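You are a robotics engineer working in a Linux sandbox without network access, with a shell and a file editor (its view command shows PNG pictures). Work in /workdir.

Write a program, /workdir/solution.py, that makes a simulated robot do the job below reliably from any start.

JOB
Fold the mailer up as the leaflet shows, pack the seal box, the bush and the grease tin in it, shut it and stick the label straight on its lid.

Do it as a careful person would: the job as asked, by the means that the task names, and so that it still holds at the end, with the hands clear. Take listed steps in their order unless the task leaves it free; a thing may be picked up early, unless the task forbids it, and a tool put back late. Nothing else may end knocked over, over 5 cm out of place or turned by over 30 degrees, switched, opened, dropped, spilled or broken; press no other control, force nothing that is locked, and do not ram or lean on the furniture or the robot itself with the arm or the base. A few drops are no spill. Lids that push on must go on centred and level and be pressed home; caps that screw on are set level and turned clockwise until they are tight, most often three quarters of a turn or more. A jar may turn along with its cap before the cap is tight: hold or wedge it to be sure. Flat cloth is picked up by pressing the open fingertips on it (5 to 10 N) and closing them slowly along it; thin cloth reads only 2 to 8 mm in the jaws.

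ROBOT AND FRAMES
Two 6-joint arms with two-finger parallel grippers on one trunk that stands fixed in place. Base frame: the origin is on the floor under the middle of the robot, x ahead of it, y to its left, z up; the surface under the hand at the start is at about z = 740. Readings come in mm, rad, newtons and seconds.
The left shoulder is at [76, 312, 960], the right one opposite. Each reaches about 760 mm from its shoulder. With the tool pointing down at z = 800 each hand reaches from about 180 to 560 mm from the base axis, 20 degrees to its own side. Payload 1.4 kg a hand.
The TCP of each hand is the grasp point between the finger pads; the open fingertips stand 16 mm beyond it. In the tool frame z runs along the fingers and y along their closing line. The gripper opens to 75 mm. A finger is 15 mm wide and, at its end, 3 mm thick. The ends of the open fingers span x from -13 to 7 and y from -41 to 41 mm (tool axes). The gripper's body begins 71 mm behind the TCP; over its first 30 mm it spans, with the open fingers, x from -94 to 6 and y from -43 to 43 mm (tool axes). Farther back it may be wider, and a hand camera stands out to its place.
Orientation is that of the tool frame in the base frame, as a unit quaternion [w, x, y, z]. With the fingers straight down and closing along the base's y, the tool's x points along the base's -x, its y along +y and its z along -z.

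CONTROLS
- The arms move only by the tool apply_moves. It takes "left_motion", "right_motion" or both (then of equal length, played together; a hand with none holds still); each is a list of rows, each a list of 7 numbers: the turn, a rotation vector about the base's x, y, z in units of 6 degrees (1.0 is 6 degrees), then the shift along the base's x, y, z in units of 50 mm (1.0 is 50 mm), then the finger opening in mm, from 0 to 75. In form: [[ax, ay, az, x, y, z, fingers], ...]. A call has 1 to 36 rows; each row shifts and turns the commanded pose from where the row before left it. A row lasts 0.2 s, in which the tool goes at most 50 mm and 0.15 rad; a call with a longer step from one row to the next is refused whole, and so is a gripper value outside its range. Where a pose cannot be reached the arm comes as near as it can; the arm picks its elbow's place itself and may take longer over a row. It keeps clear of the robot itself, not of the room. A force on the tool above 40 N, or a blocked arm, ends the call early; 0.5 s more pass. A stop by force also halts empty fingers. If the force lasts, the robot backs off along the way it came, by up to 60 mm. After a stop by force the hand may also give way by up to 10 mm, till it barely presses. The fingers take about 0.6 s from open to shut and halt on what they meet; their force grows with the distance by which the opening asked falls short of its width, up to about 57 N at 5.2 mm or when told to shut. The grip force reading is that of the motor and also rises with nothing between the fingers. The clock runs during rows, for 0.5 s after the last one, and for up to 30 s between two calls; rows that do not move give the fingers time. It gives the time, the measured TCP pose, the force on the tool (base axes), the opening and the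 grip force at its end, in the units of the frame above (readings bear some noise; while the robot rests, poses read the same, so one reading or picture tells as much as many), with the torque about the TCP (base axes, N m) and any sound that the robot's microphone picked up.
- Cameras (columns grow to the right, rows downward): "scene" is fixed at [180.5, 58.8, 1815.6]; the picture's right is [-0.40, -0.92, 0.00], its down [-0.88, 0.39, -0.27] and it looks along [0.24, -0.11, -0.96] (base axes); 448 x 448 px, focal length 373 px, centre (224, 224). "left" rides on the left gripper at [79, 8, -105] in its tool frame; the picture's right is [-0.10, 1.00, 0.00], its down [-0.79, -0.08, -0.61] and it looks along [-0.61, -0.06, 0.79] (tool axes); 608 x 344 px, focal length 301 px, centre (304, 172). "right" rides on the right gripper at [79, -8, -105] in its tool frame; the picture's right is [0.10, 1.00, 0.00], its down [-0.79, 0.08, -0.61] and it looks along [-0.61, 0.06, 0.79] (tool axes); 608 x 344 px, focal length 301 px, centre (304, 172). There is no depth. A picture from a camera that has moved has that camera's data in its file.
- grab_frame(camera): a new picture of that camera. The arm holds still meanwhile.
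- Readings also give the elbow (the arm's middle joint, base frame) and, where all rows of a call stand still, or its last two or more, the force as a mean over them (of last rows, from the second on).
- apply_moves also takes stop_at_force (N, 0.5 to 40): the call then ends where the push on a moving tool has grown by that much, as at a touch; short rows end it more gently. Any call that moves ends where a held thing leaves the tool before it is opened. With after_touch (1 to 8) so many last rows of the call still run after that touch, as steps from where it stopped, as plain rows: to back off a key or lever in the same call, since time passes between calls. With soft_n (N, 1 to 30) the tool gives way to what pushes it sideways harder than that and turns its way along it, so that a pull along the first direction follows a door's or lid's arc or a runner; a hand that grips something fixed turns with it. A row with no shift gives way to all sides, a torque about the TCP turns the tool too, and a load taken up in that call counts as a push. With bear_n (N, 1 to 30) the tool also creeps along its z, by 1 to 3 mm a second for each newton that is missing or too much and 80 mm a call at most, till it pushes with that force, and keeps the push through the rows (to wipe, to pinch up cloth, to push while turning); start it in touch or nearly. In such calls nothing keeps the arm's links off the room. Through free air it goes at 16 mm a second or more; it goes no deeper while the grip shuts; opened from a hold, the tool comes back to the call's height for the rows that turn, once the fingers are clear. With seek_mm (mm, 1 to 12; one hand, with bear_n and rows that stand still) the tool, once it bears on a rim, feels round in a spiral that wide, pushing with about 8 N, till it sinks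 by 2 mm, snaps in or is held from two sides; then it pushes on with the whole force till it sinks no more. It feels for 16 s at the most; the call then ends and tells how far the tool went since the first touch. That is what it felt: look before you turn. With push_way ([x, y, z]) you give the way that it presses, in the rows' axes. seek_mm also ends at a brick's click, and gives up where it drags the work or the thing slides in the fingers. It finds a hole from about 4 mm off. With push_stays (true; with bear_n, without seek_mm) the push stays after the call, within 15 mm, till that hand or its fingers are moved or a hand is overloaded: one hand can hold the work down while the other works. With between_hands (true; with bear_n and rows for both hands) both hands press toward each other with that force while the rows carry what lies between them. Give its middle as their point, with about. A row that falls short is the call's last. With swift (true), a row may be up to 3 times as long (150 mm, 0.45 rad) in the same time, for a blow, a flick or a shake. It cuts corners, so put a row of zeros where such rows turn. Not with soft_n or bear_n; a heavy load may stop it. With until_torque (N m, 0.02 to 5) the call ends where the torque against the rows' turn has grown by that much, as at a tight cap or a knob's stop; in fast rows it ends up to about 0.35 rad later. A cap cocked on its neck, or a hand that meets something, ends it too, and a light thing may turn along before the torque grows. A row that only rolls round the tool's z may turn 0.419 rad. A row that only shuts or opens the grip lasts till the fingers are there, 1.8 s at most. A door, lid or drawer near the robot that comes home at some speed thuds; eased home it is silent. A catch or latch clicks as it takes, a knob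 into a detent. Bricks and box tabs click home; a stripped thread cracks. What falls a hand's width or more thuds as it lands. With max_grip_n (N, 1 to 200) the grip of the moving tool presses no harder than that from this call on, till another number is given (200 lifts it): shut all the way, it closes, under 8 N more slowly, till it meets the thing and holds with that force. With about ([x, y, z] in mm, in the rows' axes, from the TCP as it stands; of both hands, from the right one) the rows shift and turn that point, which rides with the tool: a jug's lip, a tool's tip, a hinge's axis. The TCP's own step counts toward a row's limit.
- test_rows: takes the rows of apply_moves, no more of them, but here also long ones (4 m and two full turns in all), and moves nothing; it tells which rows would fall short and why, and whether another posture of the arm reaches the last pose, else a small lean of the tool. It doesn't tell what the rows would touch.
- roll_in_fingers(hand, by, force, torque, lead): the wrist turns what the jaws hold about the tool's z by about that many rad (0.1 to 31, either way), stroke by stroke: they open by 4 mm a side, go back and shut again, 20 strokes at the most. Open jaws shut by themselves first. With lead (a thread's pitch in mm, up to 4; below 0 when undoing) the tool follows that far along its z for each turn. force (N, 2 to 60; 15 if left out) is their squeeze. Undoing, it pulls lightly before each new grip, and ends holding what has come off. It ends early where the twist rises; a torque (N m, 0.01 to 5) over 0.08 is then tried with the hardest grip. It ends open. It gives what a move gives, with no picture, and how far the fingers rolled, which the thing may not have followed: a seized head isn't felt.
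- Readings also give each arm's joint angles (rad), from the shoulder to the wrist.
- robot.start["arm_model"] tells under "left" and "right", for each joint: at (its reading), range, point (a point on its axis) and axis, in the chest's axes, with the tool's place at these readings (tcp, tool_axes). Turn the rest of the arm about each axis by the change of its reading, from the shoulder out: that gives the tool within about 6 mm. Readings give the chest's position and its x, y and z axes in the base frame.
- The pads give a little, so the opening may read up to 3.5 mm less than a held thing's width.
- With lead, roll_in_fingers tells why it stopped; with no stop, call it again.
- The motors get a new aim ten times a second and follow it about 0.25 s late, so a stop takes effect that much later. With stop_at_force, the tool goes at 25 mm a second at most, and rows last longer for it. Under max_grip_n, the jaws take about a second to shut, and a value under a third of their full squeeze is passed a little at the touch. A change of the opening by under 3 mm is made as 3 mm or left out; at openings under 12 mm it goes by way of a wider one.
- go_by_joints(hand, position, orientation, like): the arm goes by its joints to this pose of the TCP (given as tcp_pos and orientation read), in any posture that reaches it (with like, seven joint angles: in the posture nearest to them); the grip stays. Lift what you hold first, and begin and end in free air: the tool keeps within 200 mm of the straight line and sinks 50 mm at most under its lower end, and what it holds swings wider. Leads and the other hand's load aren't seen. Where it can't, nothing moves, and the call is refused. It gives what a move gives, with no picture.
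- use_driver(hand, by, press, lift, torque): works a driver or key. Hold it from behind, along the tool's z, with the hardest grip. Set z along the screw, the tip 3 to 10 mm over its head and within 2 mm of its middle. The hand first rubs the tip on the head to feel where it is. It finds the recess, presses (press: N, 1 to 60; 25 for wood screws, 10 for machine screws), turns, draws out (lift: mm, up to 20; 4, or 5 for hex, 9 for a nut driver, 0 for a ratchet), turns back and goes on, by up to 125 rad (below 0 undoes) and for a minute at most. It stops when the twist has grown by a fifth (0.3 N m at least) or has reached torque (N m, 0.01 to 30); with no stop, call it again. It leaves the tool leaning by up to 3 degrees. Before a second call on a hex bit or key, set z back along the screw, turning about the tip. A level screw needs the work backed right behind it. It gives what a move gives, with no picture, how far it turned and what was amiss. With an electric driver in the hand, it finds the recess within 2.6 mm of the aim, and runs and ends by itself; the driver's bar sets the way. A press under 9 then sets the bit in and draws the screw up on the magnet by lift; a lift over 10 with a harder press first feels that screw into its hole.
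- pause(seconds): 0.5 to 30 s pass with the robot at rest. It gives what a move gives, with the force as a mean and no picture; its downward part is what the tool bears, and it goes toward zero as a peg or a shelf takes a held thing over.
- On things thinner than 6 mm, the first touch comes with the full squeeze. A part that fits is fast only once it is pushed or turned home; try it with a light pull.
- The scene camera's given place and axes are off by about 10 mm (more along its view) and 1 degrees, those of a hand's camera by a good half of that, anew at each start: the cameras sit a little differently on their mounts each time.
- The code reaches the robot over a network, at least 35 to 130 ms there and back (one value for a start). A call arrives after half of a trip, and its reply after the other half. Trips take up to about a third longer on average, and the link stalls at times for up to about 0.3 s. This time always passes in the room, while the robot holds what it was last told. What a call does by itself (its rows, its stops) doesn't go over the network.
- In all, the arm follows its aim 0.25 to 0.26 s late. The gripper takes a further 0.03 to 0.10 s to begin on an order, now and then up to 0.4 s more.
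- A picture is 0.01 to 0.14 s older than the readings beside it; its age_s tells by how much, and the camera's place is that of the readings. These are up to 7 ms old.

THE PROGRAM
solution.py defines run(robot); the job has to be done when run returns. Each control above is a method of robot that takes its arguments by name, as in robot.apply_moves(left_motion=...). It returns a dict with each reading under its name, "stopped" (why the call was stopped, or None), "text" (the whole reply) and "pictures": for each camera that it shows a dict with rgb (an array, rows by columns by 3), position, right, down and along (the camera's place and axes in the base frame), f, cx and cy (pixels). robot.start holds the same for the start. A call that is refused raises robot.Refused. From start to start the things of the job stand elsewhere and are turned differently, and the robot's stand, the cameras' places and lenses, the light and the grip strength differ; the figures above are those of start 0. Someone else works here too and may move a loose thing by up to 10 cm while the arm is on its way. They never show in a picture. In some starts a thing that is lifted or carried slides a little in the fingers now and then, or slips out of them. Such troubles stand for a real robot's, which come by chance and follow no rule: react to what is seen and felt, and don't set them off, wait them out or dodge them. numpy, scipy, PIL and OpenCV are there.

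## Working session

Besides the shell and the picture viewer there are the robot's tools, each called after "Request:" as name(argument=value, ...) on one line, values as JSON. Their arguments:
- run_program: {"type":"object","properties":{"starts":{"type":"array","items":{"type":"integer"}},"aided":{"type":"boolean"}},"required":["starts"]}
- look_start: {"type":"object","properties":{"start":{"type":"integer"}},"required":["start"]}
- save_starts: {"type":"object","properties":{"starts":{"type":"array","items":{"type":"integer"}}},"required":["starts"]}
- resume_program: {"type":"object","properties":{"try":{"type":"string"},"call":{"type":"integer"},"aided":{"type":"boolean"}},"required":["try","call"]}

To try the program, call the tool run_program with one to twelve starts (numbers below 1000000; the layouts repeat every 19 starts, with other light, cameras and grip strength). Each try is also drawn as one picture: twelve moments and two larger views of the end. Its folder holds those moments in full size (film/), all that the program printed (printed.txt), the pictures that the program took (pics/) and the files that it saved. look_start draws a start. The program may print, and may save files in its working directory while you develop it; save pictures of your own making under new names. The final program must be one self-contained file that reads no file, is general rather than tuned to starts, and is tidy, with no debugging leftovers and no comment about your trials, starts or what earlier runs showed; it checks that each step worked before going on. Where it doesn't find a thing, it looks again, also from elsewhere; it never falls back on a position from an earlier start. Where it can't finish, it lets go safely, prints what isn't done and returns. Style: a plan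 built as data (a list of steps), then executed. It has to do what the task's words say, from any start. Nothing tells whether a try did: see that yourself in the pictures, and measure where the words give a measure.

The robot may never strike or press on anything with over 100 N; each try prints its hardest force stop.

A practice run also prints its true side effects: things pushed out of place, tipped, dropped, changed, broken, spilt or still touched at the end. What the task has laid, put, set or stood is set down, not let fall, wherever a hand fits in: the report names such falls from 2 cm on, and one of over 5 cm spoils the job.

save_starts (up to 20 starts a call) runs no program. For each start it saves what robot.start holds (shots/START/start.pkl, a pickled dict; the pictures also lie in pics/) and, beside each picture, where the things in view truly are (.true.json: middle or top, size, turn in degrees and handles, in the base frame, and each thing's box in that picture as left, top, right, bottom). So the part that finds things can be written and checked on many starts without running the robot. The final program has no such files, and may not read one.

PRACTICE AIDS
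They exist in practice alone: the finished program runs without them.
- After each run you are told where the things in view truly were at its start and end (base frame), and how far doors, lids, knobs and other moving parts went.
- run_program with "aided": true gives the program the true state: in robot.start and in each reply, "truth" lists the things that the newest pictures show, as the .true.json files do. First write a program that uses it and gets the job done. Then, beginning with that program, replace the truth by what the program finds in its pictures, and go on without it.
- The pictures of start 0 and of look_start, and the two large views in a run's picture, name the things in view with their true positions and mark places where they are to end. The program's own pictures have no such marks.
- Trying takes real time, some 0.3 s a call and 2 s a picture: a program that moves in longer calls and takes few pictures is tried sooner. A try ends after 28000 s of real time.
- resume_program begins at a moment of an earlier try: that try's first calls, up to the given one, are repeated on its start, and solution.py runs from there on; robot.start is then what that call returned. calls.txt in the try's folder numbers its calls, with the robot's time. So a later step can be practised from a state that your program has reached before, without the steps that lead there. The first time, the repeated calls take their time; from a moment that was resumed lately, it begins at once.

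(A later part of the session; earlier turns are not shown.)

View /workdir/tmp/a.png

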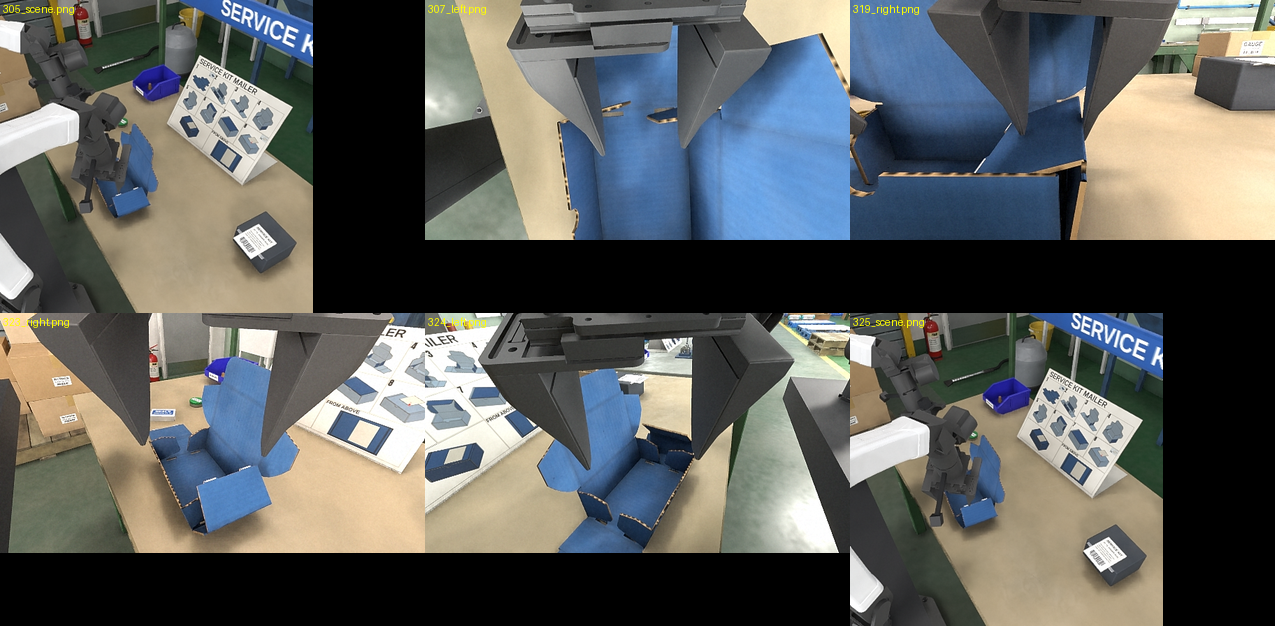

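```bash
cd /workdir; wc -l dev/src/*.py dev/harness.py; cat dev/src/1_arm.py
```

```text
  250 dev/src/1_arm.py
  350 dev/src/2_see.py
  215 dev/src/3_cell.py
  267 dev/src/4_fold.py
  101 dev/harness.py
 1183 total
"""Fold a roll-end mailer, pack three parts in it, shut it and label it.

Lengths are in mm, forces in N and angles in degrees, but for the arms' joints (rad).
The mailer's own frame has its origin under the middle of its floor, u to the right,
v toward the lid and z up. Moves are written for its right side and mirrored for the left.
"""
from collections import namedtuple
from itertools import product

import cv2
import numpy as np
from scipy.ndimage import map_coordinates
from scipy.optimize import least_squares
from scipy.spatial.transform import Rotation

TABLE = 740.0
RIGHT, LEFT = 1, -1
NAME = {RIGHT: "right", LEFT: "left"}


class Trouble(Exception):
    """A step did not go as it should."""


# ---------------------------------------------------------------- geometry

def vec(*values):
    return np.array(values, float)


UP = vec(0, 0, 1)


def sind(angle):
    return np.sin(np.radians(angle))


def cosd(angle):
    return np.cos(np.radians(angle))


def rx(angle):
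    c, s = cosd(angle), sind(angle)
    return np.array([[1, 0, 0], [0, c, -s], [0, s, c]])


def ry(angle):
    c, s = cosd(angle), sind(angle)
    return np.array([[c, 0, s], [0, 1, 0], [-s, 0, c]])


def rz(angle):
    c, s = cosd(angle), sind(angle)
    return np.array([[c, -s, 0], [s, c, 0], [0, 0, 1]])


def rotation(vector):
    return Rotation.from_rotvec(vector, degrees=True).as_matrix()


def turn_of(matrix):
    return Rotation.from_matrix(matrix).as_rotvec(degrees=True)


def norm(vectors):
    return np.linalg.norm(vectors, axis=-1)


def unit(vectors):
    return vectors / (norm(vectors)[..., None] + 1e-9)


def wrap(angle, period=360):
    return (angle + period / 2) % period - period / 2


def attitude(head, lean=0, tilt=0):
    """Tool axes, fingers down, with the camera's side facing the heading `head`.

    `lean` moves the wrist toward that heading, `tilt` to the right of it, where the tool's +y is.
    """
    return rz(head) @ ry(lean) @ rx(tilt) @ np.diag([1.0, -1, -1])


# ---------------------------------------------------------------- arms

# A waypoint: the point between the fingertips, the tool's axes, the opening,
# the wrench that the tool is to exert there, and the mm per row on the way to it.
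Way = namedtuple("Way", "tip axes grip load pace", defaults=(np.zeros(6), 40))

TIP = vec(0, 0, 16)
FLANGE = vec(166.3, 0, -44)
TOOL_ON_FLANGE = np.array([[0, 0, 1.0], [0, 1, 0], [-1, 0, 0]])
JOINT_RANGE = np.array([[-2.58, 2.58], [-1.535, 2.059], [-1.30, 1.483],
                        [-1.535, 1.535], [-1.535, 1.535], [-2.059, 2.059]])
JOINT_STIFFNESS = vec(80, 60, 60, 12, 12, 10)
JOINT_LAG = np.radians([0.1, 0.3, 0.17, 0.3, 0.3, 0.2])
LINK_WEIGHTS = vec(1.5, 1, 0.45, 0.4, 0.7) * 9.81e-3
# Errors of an arm: joint offsets, sag per N m, and the camera's shift and turn on its mount.
ERROR_MEAN = np.r_[np.zeros(6), 0, 0.05, 0.17, 0.8, 0.5, 0, np.zeros(6)]
ERROR_SPREAD = np.r_[1.5, 1.5, 2, 3, 2, 2, 0.01, 0.08, 0.12, 0.3, 0.3, 0.01, 6, 5, 6, 0.6, 0.6, 0.6]
# Cross-sections of a finger from its end to its root: z, least x, thickness.
FINGER = [(16, -7, 3), (-12, -31, 9), (-57, -93, 21)]


def block(xs, ys, zs):
    return np.array(list(product(xs, ys, zs)), float)


def hand_parts(grip):
    """Corners of the hand's convex parts in tool axes, from the point between the fingertips."""
    sections = [block((x, 7), (grip / 2, grip / 2 + thick), (z,)) for z, x, thick in FINGER]
    finger = [np.r_[a, b] for a, b in zip(sections, sections[1:])]
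    parts = finger + [part * (1, -1, 1) for part in finger]
    half = max(43, grip / 2 + 22)
    parts += [block((-94, 7), (-half, half), (-57, -100)), block((-77, -11), (-33, 33), (-100, -200)),
              block((66, 96), (-20, 20), (-100, -130))]
    return [part - TIP for part in parts]


def joint_margin(joints):
    return min((joints - JOINT_RANGE[:, 0]).min(), (JOINT_RANGE[:, 1] - joints).min())


class Arm:
    """One arm: its kinematics, its calibrated errors and what it was last told."""

    def __init__(self, side, start):
        self.side, self.name = side, NAME[side]
        self.shoulder = vec(60, -300 * side, 960)
        self.errors = ERROR_MEAN.copy()
        self.read(start)
        self.restart()
        picture = start["pictures"][self.name]
        tcp, axes = self.sent
        self.camera_place = axes.T @ (picture["position"] - tcp)
        self.camera_axes = rotation(turn_of(axes.T @ np.c_[picture["right"], picture["down"], picture["along"]]))

    def chain(self, joints):
        """The TCP, the tool's axes, and a point and the direction of each joint's axis."""
        offsets = [(0, 0, 0), (20, 0, 0), (0, 0, 264), (245, 0, 60), (74, 0, 0), (0, 0, 0)]
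        point, axes, points, directions = self.shoulder, np.eye(3), [], []
        for offset, axis, angle in zip(offsets, (2, 1, 1, 1, 2, 0), np.degrees(joints)):
            point = point + axes @ offset
            points.append(point)
            directions.append(axes[:, axis])
            axes = axes @ (rx, ry, rz)[axis](angle)
        return point + axes @ FLANGE, axes @ TOOL_ON_FLANGE, np.array(points), np.array(directions)

    def inverse(self, tcp, axes):
        flange = axes @ TOOL_ON_FLANGE.T
        wrist = tcp - flange @ FLANGE - self.shoulder
        swing = np.arctan2(wrist[1], wrist[0])
        local = rz(-np.degrees(swing)) @ flange
        pitch = np.arctan2(-local[2, 0], local[0, 0])
        out, up = np.hypot(*wrist[:2]) - 20 - 74 * np.cos(pitch), wrist[2] + 74 * np.sin(pitch)
        forearm = np.hypot(245, 60)
        bend = np.arccos(np.clip((out ** 2 + up ** 2 - 264 ** 2 - forearm ** 2) / (2 * 264 * forearm), -1, 1))
        shoulder = np.arctan2(out, up) - np.arctan2(forearm * np.sin(bend), 264 + forearm * np.cos(bend))
        elbow = bend - np.arctan2(245, 60)
        return vec(swing, shoulder, elbow, pitch - shoulder - elbow,
                   np.arcsin(np.clip(local[1, 0], -1, 1)), np.arctan2(-local[1, 2], local[1, 1]))

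    def gravity(self, joints):
        _, axes, points, directions = self.chain(joints)
        centres = np.r_[(points[1:4] + points[2:5]) / 2, points[4] + np.outer((20, 75), axes[:, 2])]
        arms = np.array([LINK_WEIGHTS[j - 1:] @ (centres[j - 1:] - points[j]) for j in range(1, 6)])
        return np.r_[0, arms[:, 0] * directions[1:, 1] - arms[:, 1] * directions[1:, 0]]

    def deflection(self, torques, errors):
        return np.radians(errors[:6] + errors[6:12] * torques)

    def joints_for(self, tip, axes):
        """The joint readings at which the fingertips truly have this pose."""
        true = joints = self.inverse(tip - axes @ TIP, axes)
        for _ in range(2):
            joints = true - self.deflection(self.gravity(joints), self.errors)
        return joints

    def pose(self, joints=None):
        """Where the fingertips truly are at these joint readings (default: the present ones)."""
        joints = self.joints if joints is None else joints
        tcp, axes = self.chain(joints + self.deflection(self.gravity(joints), self.errors))[:2]
        return tcp + axes @ TIP, axes

    def camera(self, joints, torques, errors):
        tcp, axes = self.chain(joints + self.deflection(torques, errors))[:2]
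        place, camera_axes = self.mount(errors)
        return tcp + axes @ place, axes @ camera_axes

    def mount(self, errors):
        return self.camera_place + errors[12:15], self.camera_axes @ rotation(errors[15:18])

    def read(self, reply):
        q, s = reply[self.name + "_joint angles"], self.side
        rough = vec(s * q[0], q[1], q[3] - np.pi / 2, q[4], s * (np.pi / 2 - q[5]), s * q[6])
        self.joints = self.inverse(vec(*reply[self.name + "_tcp_pos"]), self.chain(rough)[1])
        self.width = reply[self.name + "_gripper_width"]
        self.force = vec(*reply[self.name + "_ft_force"])

    def restart(self):
        """Takes the measured pose as the commanded one, as the robot does after a stop."""
        self.aim, self.lag = self.joints, np.zeros(6)
        self.sent = self.chain(self.joints)[:2]
        self.goal = Way(*self.pose(), self.goal.grip if hasattr(self, "goal") else min(self.width, 75))

    def trim(self):
        """In free air: makes the next row correct most of what the arm fell short by."""
        miss = self.aim - self.joints
        share = 1.0 if np.abs(miss).max() > 0.02 else 0.6
        self.sent = self.chain(self.aim + self.lag - share * miss)[:2]

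    def sample(self, ways, by_joints=False):
        """The path through these waypoints as (joints, opening, wrench), one for each row."""
        samples, last, joints = [], self.goal, self.aim
        for way in ways:
            turn = turn_of(way.axes @ last.axes.T)
            end = self.joints_for(way.tip, way.axes)
            if by_joints:
                between = [self.chain(joints + (end - joints) * k)[:2] for k in np.linspace(0, 1, 9)]
                length = 8 * max(norm(b[0] - a[0]) for a, b in zip(between, between[1:]))
                angle = 8 * max(norm(turn_of(b[1] @ a[1].T)) for a, b in zip(between, between[1:]))
            else:
                length, angle = norm(way.tip - last.tip), norm(turn)
            count = int(np.ceil(max(1, length / way.pace, angle / min(6.5, way.pace / 3),
                                    norm((way.load - last.load)[:3]) / 3)))
            for k in np.arange(1, count + 1) / count:
                step = joints + (end - joints) * k if by_joints else self.joints_for(
                    last.tip + (way.tip - last.tip) * k, rotation(turn * k) @ last.axes)
                samples.append((step, last.grip + (way.grip - last.grip) * k,
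                                last.load + (way.load - last.load) * k))
            last, joints = way, end
        return samples

    def wind_up(self, joints, load):
        """How far the soft joints must be told to go on for the tool to exert this wrench."""
        tcp, axes, points, directions = self.chain(joints)
        levers = np.cross(directions, (tcp + axes @ TIP - points) / 1000)
        return np.c_[levers, directions] @ load / JOINT_STIFFNESS

    def row(self, joints, grip, load):
        self.lag = np.clip(self.lag + 2 * (joints - self.aim), -JOINT_LAG, JOINT_LAG)
        self.aim = joints
        tcp, axes = self.chain(joints + self.lag + self.wind_up(joints, load))[:2]
        turn, shift = turn_of(axes @ self.sent[1].T), tcp - self.sent[0]
        share = min(1, 8.5 / (norm(turn) + 1e-9), 49.5 / (norm(shift) + 1e-9))
        self.sent = self.sent[0] + shift * share, rotation(turn * share) @ self.sent[1]
        return [float(x) for x in (*(turn * share / 6), *(shift * share / 50), grip)]
```

```bash
cd /workdir; cat dev/src/3_cell.py
```

```text
# ---------------------------------------------------------------- the robot and what it knows

class Side:
    """Turns poses given for the mailer's right side into waypoints for its right or left side."""

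    def __init__(self, mailer, sign):
        self.origin, self.sign = mailer.origin, sign
        self.turn = mailer.axes * (sign, 1, 1)
        self.folds = {name.replace(NAME[sign] + " ", ""): angle for name, angle in mailer.folds.items()}

    def spot(self, panel, u, v, folds=()):
        """Where a point of the blank is with these creases changed, and the way that its inner face looks."""
        folds = {**self.folds, **dict(folds)}
        axes, shifts = Mailer((0, 0, 0), {name: folds.get(name.replace("right ", ""), 0) for name in PANELS}).frames()
        number = list(PANELS).index(panel if panel in PANELS else "right " + panel)
        return axes[number] @ vec(u, v, 0) + shifts[number] - UP * TABLE, axes[number][:, 2]

    def way(self, point, axes, grip, finger=0, force=(0, 0, 0), pace=40):
        """Puts the end of a pad (finger +1 or -1, by the tool's y) or the middle (0) at `point`, pushing there."""
        offset = self.turn @ axes[:, 1] * finger * grip / 2
        force = self.turn @ vec(*force)
        return Way(self.origin + self.turn @ vec(*point) - offset, self.turn @ axes * (1, self.sign, 1),
                   grip, np.r_[force, np.cross(offset / 1000, force)], pace)

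    def shifted(self, way, *shift, pace=30):
        return way._replace(tip=way.tip + self.turn @ vec(*shift), load=np.zeros(6), pace=pace)


def raised(way, height, pace=40):
    return way._replace(tip=way.tip + UP * height, load=np.zeros(6), pace=pace)


def hand_points(way):
    return np.concatenate(hand_parts(way.grip)) @ way.axes.T + way.tip


class Cell:
    """The robot, its arms, and the latest knowledge of the mailer and the table."""

    def __init__(self, robot):
        self.robot = robot
        self.arms = {side: Arm(side, robot.start) for side in NAME}
        self.mailer = Mailer((340, 0, -90))
        self.table = None
        self.things = {}
        self.heard = ""

    def side(self, sign):
        return Side(self.mailer, sign)

    def move(self, paths, by_joints=False, free=False, still=0, grip_force=None):
        """Takes the hands along their waypoints together; `free` says that they end touching nothing."""
        samples = {side: self.arms[side].sample(ways, by_joints) for side, ways in paths.items()}
        count = max(map(len, samples.values())) + still
        for side, path in samples.items():
            if min(joint_margin(joints) for joints, _, _ in path) < 0:
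                raise Trouble(f"the {NAME[side]} hand cannot reach there")
            path += path[-1:] * (count - len(path))
        options = {"max_grip_n": grip_force} if grip_force else {}
        for first in range(0, count, 36):
            self.send({NAME[side] + "_motion": [self.arms[side].row(*row) for row in path[first:first + 36]]
                       for side, path in samples.items()}, options)
        for side, ways in paths.items():
            self.arms[side].goal = ways[-1]
            if free:
                self.arms[side].trim()

    def send(self, motions, options):
        try:
            reply = self.robot.apply_moves(**motions, **options)
            fault = reply["stopped"] or ("out of reach" in reply["text"] and "an arm fell short")
        except self.robot.Refused as refusal:
            reply, fault = self.robot.pause(seconds=0.5), str(refusal)
        self.heard += reply["text"]
        for arm in self.arms.values():
            arm.read(reply)
            if fault and arm.name + "_motion" in motions:
                arm.restart()
        if fault:
            raise Trouble(fault)

    def hands(self):
        return [part @ axes.T + tip for arm in self.arms.values()
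                for tip, axes in [arm.pose()] for part in hand_parts(arm.width)]

    def view(self, side):
        arm = self.arms[side]
        picture = self.robot.grab_frame(camera=arm.name)["pictures"][arm.name]
        view = View(picture, *arm.camera(arm.joints, arm.gravity(arm.joints), arm.errors), [])
        tip, axes = arm.pose()
        mount = tip - axes @ TIP + axes @ arm.mount(arm.errors)[0]
        view = View(picture, view.place, view.axes, [part for part in self.hands() if norm(part.mean(0) - mount) > 40])
        view.side, view.joints, view.torques = side, arm.joints, arm.gravity(arm.joints)
        return view

    def scene_view(self):
        picture = self.robot.grab_frame(camera="scene")["pictures"]["scene"]
        axes = np.c_[picture["right"], picture["down"], picture["along"]]
        return View(picture, vec(*picture["position"]), axes, self.hands())

    def home(self, *sides):
        """Takes the hands to where their cameras overlook the mailer from its front corners."""
        self.move({side: [self.side(side).way((150, -85, 215), attitude(-35, 20), 75)] for side in sides or NAME},
                  True, True)

    def look(self, ranges=None, span=(12, 12, 6)):
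        """Finds the mailer's place anew, and the creases named in `ranges`, each within its range."""
        self.home()
        views = [self.view(side) for side in NAME]
        self.mailer, share = track(self.mailer, views, ranges or {}, span)
        return self.mailer.folds

    def aim(self, side, creases=()):
        """Looks from close by. Returns the mailer's side, shifted by what this hand is off by here."""
        view = self.view(side)
        seen = refine(self.mailer, [view], [view.blueness()], creases, (24, 12, 6, 3))
        tip = self.arms[side].pose()[0]
        true_tip = view.place + view.axes @ view.read[1].T @ (tip - view.read[0])
        self.mailer = Mailer(self.mailer.place, seen.folds)
        frame = Side(seen, side)
        frame.origin = frame.origin + tip - true_tip
        return frame

    def park(self, *sides):
        self.move({side: [Way(vec(290, -380 * side, 930), attitude(180), 0)] for side in sides}, True, True)


# ---------------------------------------------------------------- calibration

def calibration_poses(arm, mailer, count):
    """Poses, as unlike each other as can be, from which the hand's camera sees the blank."""
    random, poses = np.random.default_rng(0), []
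    for _ in range(4000):
        axes = attitude(random.uniform(30, 330), random.uniform(-30, 25), random.uniform(-35, 35))
        sight = axes @ vec(-0.4, 0, 0.92)
        target = mailer.origin + mailer.axes @ vec(random.uniform(-50, 50), random.uniform(0, 80), 0)
        way = Way(target - sight * random.uniform(240, 380) + axes @ (TIP - arm.camera_place), axes, 75)
        points = hand_points(way)
        if (sight[2] < -0.75 and points[:, 2].min() > TABLE + 105 and 215 < points[:, 0].min()
                and points[:, 0].max() < 560 and joint_margin(arm.joints_for(way.tip, axes)) > 0.15):
            poses.append(way)
        if len(poses) == 120:
            break
    postures = np.array([arm.joints_for(way.tip, way.axes) for way in poses]) * (1, 1, 1, 1.5, 1.5, 0.7)
    picks = [np.argmin(norm(postures - postures.mean(0)))]
    while len(picks) < count:
        picks.append(np.argmax(norm(postures[:, None] - postures[picks]).min(1)))
    return [poses[k] for k in picks[:1] + sorted(picks[1:], key=lambda k: postures[k, 5])]


def fit_errors(cell, sights, fingers):
    """Fits both arms' errors and the blank's place to the camera poses and fingertips seen so far."""
    arms, start = list(cell.arms.values()), cell.mailer

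    def misfit(x):
        mailer, parts = start.changed(x[36:]), [x[36:] / (50, 50, 20)]
        for arm, errors in zip(arms, x[:36].reshape(2, 18)):
            parts.append((errors - ERROR_MEAN) / ERROR_SPREAD)
            for view, place, axes, weight in (sight for sight in sights if sight[0].side == arm.side):
                camera = arm.camera(view.joints, view.torques, errors)
                parts.append(weight @ np.r_[mailer.axes.T @ (camera[0] - mailer.origin) - place,
                                            turn_of(mailer.axes.T @ camera[1] @ axes.T) * 3.5])
            if arm.side in fingers:
                points, found, across = fingers[arm.side]
                parts.append(((sights[0][0].project(points, *arm.mount(errors)) - found) * across).sum(1))
        return np.concatenate(parts)

    x = least_squares(misfit, np.r_[arms[0].errors, arms[1].errors, 0, 0, 0], loss="soft_l1", f_scale=2,
                      x_scale=np.r_[ERROR_SPREAD, ERROR_SPREAD, 3, 3, 1], max_nfev=8).x
    cell.mailer = start.changed(x[36:])
    for arm, errors in zip(arms, x[:36].reshape(2, 18)):
        arm.errors = errors
        arm.goal = Way(*arm.pose(arm.aim), arm.goal.grip)
    return np.sqrt(np.mean(misfit(x) ** 2))


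def calibrate(cell):
    """Learns each arm's errors from pictures of the flat blank and of the fingertips."""
    cell.park(RIGHT, LEFT)
    views = [cell.scene_view()] + survey(cell)
    cell.mailer = search_place(Mailer((340, 0, -90)), views, [view.blueness() for view in views], (180, 260, 54))
    sights, fingers = [], {}
    for side, arm in cell.arms.items():
        own = []
        for way in calibration_poses(arm, cell.mailer, 8):
            cell.move({side: [way]}, True, True, still=1)
            view = cell.view(side)
            own.append(view)
            weight = locate_camera(cell.mailer, view)
            if weight is not None:
                back = cell.mailer.axes.T
                sights.append((view, back @ (view.place - cell.mailer.origin), back @ view.axes,
                               weight @ np.kron(np.eye(2), back.T)))
                fit_errors(cell, sights, fingers)
        if sum(view.side == side for view, *_ in sights) < 5:
            raise Trouble(f"the {arm.name} camera does not see the blank's outline")
        fingers[side] = locate_fingers(arm, own)
        misfit = fit_errors(cell, sights, fingers)
        cell.park(side)
        views += own
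    if misfit > 2.5:
        raise Trouble("the pictures of the blank do not agree")
    cell.dev = views, sights, fingers, misfit


def survey(cell):
    """Pictures of the table to either side, near and far."""
    views = []
    for x, y, z, lean in ((250, 330, 900, -18), (390, 300, 940, 0)):
        cell.move({side: [Way(vec(x, -y * side, z), attitude(180, lean), 0)] for side in NAME}, True, True, still=1)
        views += [cell.view(side) for side in NAME]
    cell.park(RIGHT, LEFT)
    return views
```

```bash
cd /workdir; cat dev/src/4_fold.py
```

```text
# ---------------------------------------------------------------- moves on the card

def landing(way, height=45):
    """Waypoints that come down on `way` from above and then exert its force."""
    return [raised(way, height), raised(way, 10), raised(way, 0, 6), way._replace(pace=6)]


def hold(cell, side, u, v, head=0, lean=30, grip=60, force=15):
    """Holds the card down on the table with two fingertips."""
    point = (u, v, CARD + 7 * abs(sind(lean)))
    cell.move({side: landing(cell.side(side).way(point, attitude(head, lean), grip, force=-UP * force), 60)})


def let_go(cell, *sides, height=60):
    cell.move({side: [raised(cell.arms[side].goal, 0), raised(cell.arms[side].goal, height)] for side in sides})


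def slide(cell, side, place):
    """Slides the mailer to a new place with two fingertips on its floor."""
    cell.park(-side)
    hold(cell, side, 0, -12, lean=15, grip=70, force=8)
    start, target = cell.arms[side].goal, Mailer(place, cell.mailer.folds)
    turn = target.axes @ cell.mailer.axes.T
    tip = target.origin + turn @ (start.tip - cell.mailer.origin)
    drag = np.r_[5.5 * unit(tip - start.tip), 0, 0, 0]
    end = start._replace(tip=tip, axes=turn @ start.axes, pace=12)
    cell.move({side: [start._replace(load=start.load + drag), end._replace(load=end.load + drag)]})
    behind = (tip - cell.arms[side].pose()[0]) * (1, 1, 0)
    cell.move({side: [end._replace(tip=tip + behind, load=end.load + drag), end]})
    cell.mailer = target
    let_go(cell, side)


def pinch_up(cell, side, edge, head, lean, finger, tilt=35):
    """Bends up an edge that lies flat: one finger pins the card behind the crease, the other lifts the edge."""
    arm, frame, axes = cell.arms[side], cell.side(side), attitude(head, lean, 2.5 * finger)
    out = axes[:, 1] * finger
    middle = vec(*edge, 2 + 7 * abs(sind(lean))) + out * (3.5 - 37.5)
    cell.move({side: [raised(frame.way(middle, axes, 75), 60), raised(frame.way(middle, axes, 75), 14, 20)]}, still=1)
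    frame = cell.aim(side)
    press = frame.way(middle, axes, 75, force=-25 * UP)
    press = press._replace(load=np.r_[press.load[:3], np.cross(frame.turn @ -out * 0.018, press.load[:3])])
    cell.move({side: landing(press)[1:]}, still=1, grip_force=10)
    cell.move({side: [press._replace(grip=0)]})
    pin = middle + UP - out * 35
    for angle in np.linspace(0, tilt, 5):
        way = frame.way(pin, attitude(head, lean, -angle * finger), arm.width, -finger, -25 * UP, 15 if angle else 0.8)
        cell.move({side: [way._replace(grip=0)]})
        if arm.width < 64 - angle / 4:
            break
    clear = frame.way(pin + 14 * UP, attitude(head, lean, -0.8 * angle * finger), 75, -finger, pace=15)
    cell.move({side: [way._replace(grip=75)] * 3 + [way._replace(grip=75, load=np.zeros(6)), clear, raised(clear, 60)]},
              grip_force=200)
    return angle == tilt


def radial(angle):
    """The way out along the back wall at this angle, and the way in which it folds further."""
    return vec(0, cosd(angle), sind(angle)), vec(0, -sind(angle), cosd(angle))


def lift_back_wall(cell, side, peak=108):
    """Raises the back wall and lid by a finger's pad, slid under a wing like a spatula."""
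    frame, start = cell.side(side), cell.mailer.folds["back wall"]

    def spatula(angle, depth=28, drop=0, push=0):
        axes = rx(np.interp(angle, (45, 108), (0, 45))) @ attitude(-90, 12, -58)
        out, on = radial(angle)
        point = vec(129, 54, 1.5) + 112 * out - drop * on + depth * axes[:, 2]
        return frame.way(point, axes, 75, -1, on * push, 12)

    hold(cell, -side, 64, -24, lean=35, grip=50, force=18)
    entry = spatula(start, -25, 12)
    cell.move({side: [raised(entry, 50), entry, spatula(start, 25, 8)]})
    cell.move({side: [spatula(angle, min(56, 28 + 1.5 * (angle - start)), push=min(1.5, (angle - start) / 15))
                      for angle in np.linspace(start, peak, 12)]})
    cell.move({side: [spatula(angle, 56) for angle in np.linspace(peak, 45, 8)] + [spatula(45, -30, 12)]})
    cell.move({side: [frame.shifted(cell.arms[side].goal, 30, -60, 30)]})
    let_go(cell, -side)


def blend(angle, table):
    """The tool's attitude at this angle, from rows of angle, head, lean and tilt."""
    angles, *columns = zip(*table)
    return attitude(*(np.interp(angle, angles, column) for column in columns))


def behind(point, inward, axes, gap=0):
    """Where the shut fingers' end is when it stands `gap` off the card's outer face at `point`."""
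    return point - inward * (gap + CARD / 2 + np.abs(inward @ axes[:, :2]) @ (7, 3))


def sweep(cell, side, pusher, start, end, push, most, step=14):
    """Pushes a flap round, raising or easing the push by what the soft arm is behind or ahead."""
    angle, last, stalls = start, start, 0
    while stalls < 3:
        goal = min(end, max(last, angle + step))
        cell.move({side: [pusher(a, push=push) for a in np.linspace(last, goal, 3)[1:]]})
        way = pusher(goal, push=1)
        lag = (way.tip - cell.arms[side].pose()[0]) @ unit(way.load[:3]) + 0.4 * push
        angle = goal - lag / ((way.tip - pusher(goal - 1).tip) @ unit(way.load[:3]))
        if goal == end and lag < 2:
            break
        stalls += (goal < last + 2) * (1.5 if push == most else 0.5)
        last, push = goal, np.clip(push + 0.17 * lag, 0.3, most)
    return angle


def dwell(cell, side, seconds):
    cell.move({side: [cell.arms[side].goal]}, still=int(5 * seconds))


def ease_back(pusher, reached, rest, gap):
    """Waypoints that follow a flap back to where it rests, and leave it."""
    return [pusher(angle) for angle in np.linspace(reached - 6, min(rest, reached - 6), 6)] + [pusher(min(rest, reached - 6), gap)]


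def crease_back_wall(cell, side, peak=142):
    """Pushes the leaning back wall and lid over forward, so that they stand upright when let go."""
    frame, start = cell.side(side), cell.mailer.folds["back wall"]

    def pusher(angle, gap=0, push=0):
        axes = attitude(-90, np.interp(angle, (45, 85), (14, 0)), -50)
        out, on = radial(angle)
        if angle < 90:
            point = vec(129, 61 + 17 * cosd(angle), 1.5) + 135 * out + 84 * axes[:, 2]
        else:
            point = vec(65, 61, 1.5) + 81 * out - 2 * on
        return frame.way(point - gap * on, axes, 0, force=on * push, pace=14)

    hold(cell, -side, 178, 0, grip=75)
    entry = pusher(start, 14)
    outside = frame.shifted(entry, 95, -10, 10)
    cell.move({side: [frame.shifted(outside, 25, -110, 80), raised(outside, 20), outside, entry]})
    cell.move({side: [pusher(angle, push=(angle - 40) / 40) for angle in np.linspace(start, 110, 9)]})
    reached = sweep(cell, side, pusher, 110, peak, 2.5, 5)
    dwell(cell, side, 14)
    ways = ease_back(pusher, reached, 70, 14)
    cell.move({side: ways + [frame.shifted(ways[-1], 110, 0, 30)]})
    let_go(cell, -side)


def crease_front_wall(cell, side, peak=142, tilt=27):
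    """Scoops up the front wall's raised edge with a pad and pushes the wall over, so that it stands when let go."""
    frame, start = cell.side(side), cell.mailer.folds["front wall"]
    bite = np.clip((58.5 * sind(start) - 4) / cosd(tilt), 3, 10)

    def pusher(angle, gap=0, push=0):
        axes = attitude(0, np.interp(angle, (40, 110), (26, 40)), tilt)
        edge, inward = frame.spot("front wall", 40, -112.5, {"front wall": angle})
        edge, out = edge - inward * CARD / 2, vec(0, -cosd(angle), sind(angle))
        slant, depth = max(0, 90 - tilt - angle), np.interp(angle, (15, 35, 63, 100), (bite, bite - 2, bite + 2, 14))
        point = edge + depth * rx(tilt) @ -UP + gap * axes[:, 1] if slant else edge - depth * out - gap * inward
        return frame.way(point * (1, 1, 0) + UP * max(point[2], 4), axes, 30, 1,
                         push * (inward - out * 0.6 * np.tan(np.radians(slant))), 12)

    hold(cell, -side, 28, 25, -8, 40, 36, 22)
    entry = pusher(start, 10)
    cell.move({side: [raised(entry, 70), raised(entry, 15), entry, pusher(start), pusher(start, push=3)]})
    reached = sweep(cell, side, pusher, start, peak, 3.5, 7)
    dwell(cell, side, 14)
    ways = ease_back(pusher, reached, 72, 10)
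    cell.move({side: ways + [raised(ways[-1], 60)]})
    let_go(cell, -side)


EAR_SWEEPS = {"back": (1, [(0, -78, 5, -50), (50, -105, 12, -50), (100, -118, 28, -50), (125, -120, 30, -40), (170, -108, 30, -22)]),
              "front": (-1, [(50, 30, 40, 30), (85, 15, 46, 8), (170, 15, 46, 0)])}


def crease_ear(cell, side, end, peak=170):
    """Pushes an ear round until it nearly lies against its wall, so that it stays square when let go."""
    frame, (sign, attitudes) = cell.side(side), EAR_SWEEPS[end]
    ear, wall = end + " ear", end + " wall"
    start = frame.folds[ear]

    def pusher(angle, gap=0, push=0):
        axes = blend(angle, attitudes)
        standing = np.interp(angle, (start, start + 25, 100, 170), (frame.folds[wall], 83, 83, 62))
        point, inward = frame.spot(ear, 123, 77 * sign, {ear: angle, wall: standing})
        return frame.way(behind(point, inward, axes, gap), axes, 0, force=inward * push, pace=14)

    hold(cell, -side, 30, 0, 0, 38, 44, 20)
    entry = pusher(start, 12)
    outside = frame.shifted(entry, 32, 0, 5)
    cell.move({side: [frame.shifted(outside, 25, -15 - 15 * sign, 70), outside, entry]})
    reached = sweep(cell, side, pusher, start, peak, 1.2, 4, 22)
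    dwell(cell, side, 3)
    ways = ease_back(pusher, reached, 90, 10)
    cell.move({side: ways + [frame.shifted(ways[-1], 25, -10 - 10 * sign, 60)]})
    let_go(cell, -side)


def hold_floor(cell, side, force=18):
    """Holds the floor down between the standing walls."""
    hold(cell, side, 38, 3, -62, 31, 26, force)


def press_ears(cell, side, force=9):
    """Stands the front and back walls upright: the fingers' sloping edges press on two ears and draw them in."""
    frame, axes = cell.side(side), attitude(180, -46)

    def presser(share, push=0):
        tops = [frame.spot(f"{end} ear", 126, 100.8 * sign, {f"{end} wall": 91 * share + frame.folds[f"{end} wall"] * (1 - share)})[0]
                for end, sign in (("front", -1), ("back", 1))]
        return np.mean(tops, 0) + vec(-13, 0, 5), tops[1][1] - tops[0][1] - 4, -UP * push

    def way(share, push=0):
        point, grip, force = presser(share, push)
        return frame.way(point, axes, np.clip(grip - max(0, presser(0)[1] - 75), 13, 75), force=force, pace=6)

    cell.move({side: [raised(way(0), 70), raised(way(0), 25, 20)]}, True, True, still=1)
    frame = cell.aim(side)
    cell.move({side: [raised(way(0), 12, 10), way(0), way(0, force)] + [way(share, force) for share in np.linspace(0, 1, 9)]})


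ROLL_ATTITUDES = [(20, -90, 10, -55), (90, -90, 20, -42), (135, -90, 28, -25), (180, -90, 28, -8), (240, -90, 28, 0)]


def side_pusher(frame):
    """The angle of a side wall's far end, and the poses in which a finger leads it up and over the ears."""
    outer = frame.folds["outer wall"]
    start = outer + frame.folds["wall top"] + frame.folds["inner wall"]
    bite = np.clip(1.7 * (frame.spot("inner wall", 212.4, 0)[0][2] - 5), 4, 14)

    def pusher(angle, gap=0, push=0):
        axes = blend(angle, ROLL_ATTITUDES)
        up = np.interp(angle, (start, max(start + 93 - outer, 125)), (outer, 92))
        folds = {"outer wall": up, "wall top": (angle - up) / 2, "inner wall": (angle - up) / 2}
        point, inward = frame.spot("inner wall", np.interp(angle, (50, 100), (212.4, 195)), -6, folds)
        point = (point - inward * (CARD / 2 + gap) + axes[:, 2] * np.interp(angle, (15, 45, 100), (bite, 14, 0))
                 - axes[:, 1] * np.interp(angle, (45, 135, 200), (5, 3, 0)))
        point[2] = max(point[2] + np.interp(angle, (135, 180), (0, 3)), 3)
        return frame.way(point, axes, np.interp(angle, (110, 175, 200, 235, 270), (0, 70, 70, 33, 10)), 1, inward * push, 14)

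    return start, pusher


def crease_side(cell, side, peak=175):
    """Scoops up a side wall and bends its inner wall over the ears."""
    frame = cell.side(side)
    start, pusher = side_pusher(frame)
    hold_floor(cell, -side)
    entry = pusher(start)
    outside, skim = frame.shifted(entry, 28, 0, 0, pace=8), np.r_[-1.5 * UP, 0, 0, 0]
    cell.move({side: [raised(outside, 70), raised(outside, 15), outside._replace(load=skim),
                      entry._replace(load=skim, pace=7)]})
    reached = sweep(cell, side, pusher, start, peak, 1, 4, 20)
    dwell(cell, side, 2)
    ways = ease_back(pusher, reached, 90, 15)
    cell.move({side: ways + [raised(ways[-1], 50)]})
    let_go(cell, -side, height=90)


def latch_side(cell, side):
    """Rolls a creased inner wall down into the box and squeezes it against the outer wall."""
    start, pusher = side_pusher(cell.side(side))
    press_ears(cell, -side)
    entry = pusher(start, 14)
    cell.move({side: [raised(entry, 30), entry]})
    sweep(cell, side, pusher, start, 215, 1, 4, 20)
    cell.move({side: [pusher(angle, push=2 * (270 - angle) / 55) for angle in np.linspace(215, 270, 6)]})
    squeeze = pusher(270)
    cell.move({side: [squeeze._replace(grip=0)]}, still=5, grip_force=22)
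    show(cell, side); cell.view(side); show(cell, side)
    cell.move({side: [squeeze._replace(grip=30)]}, still=2, grip_force=200)
    let_go(cell, side, -side, height=90)
```

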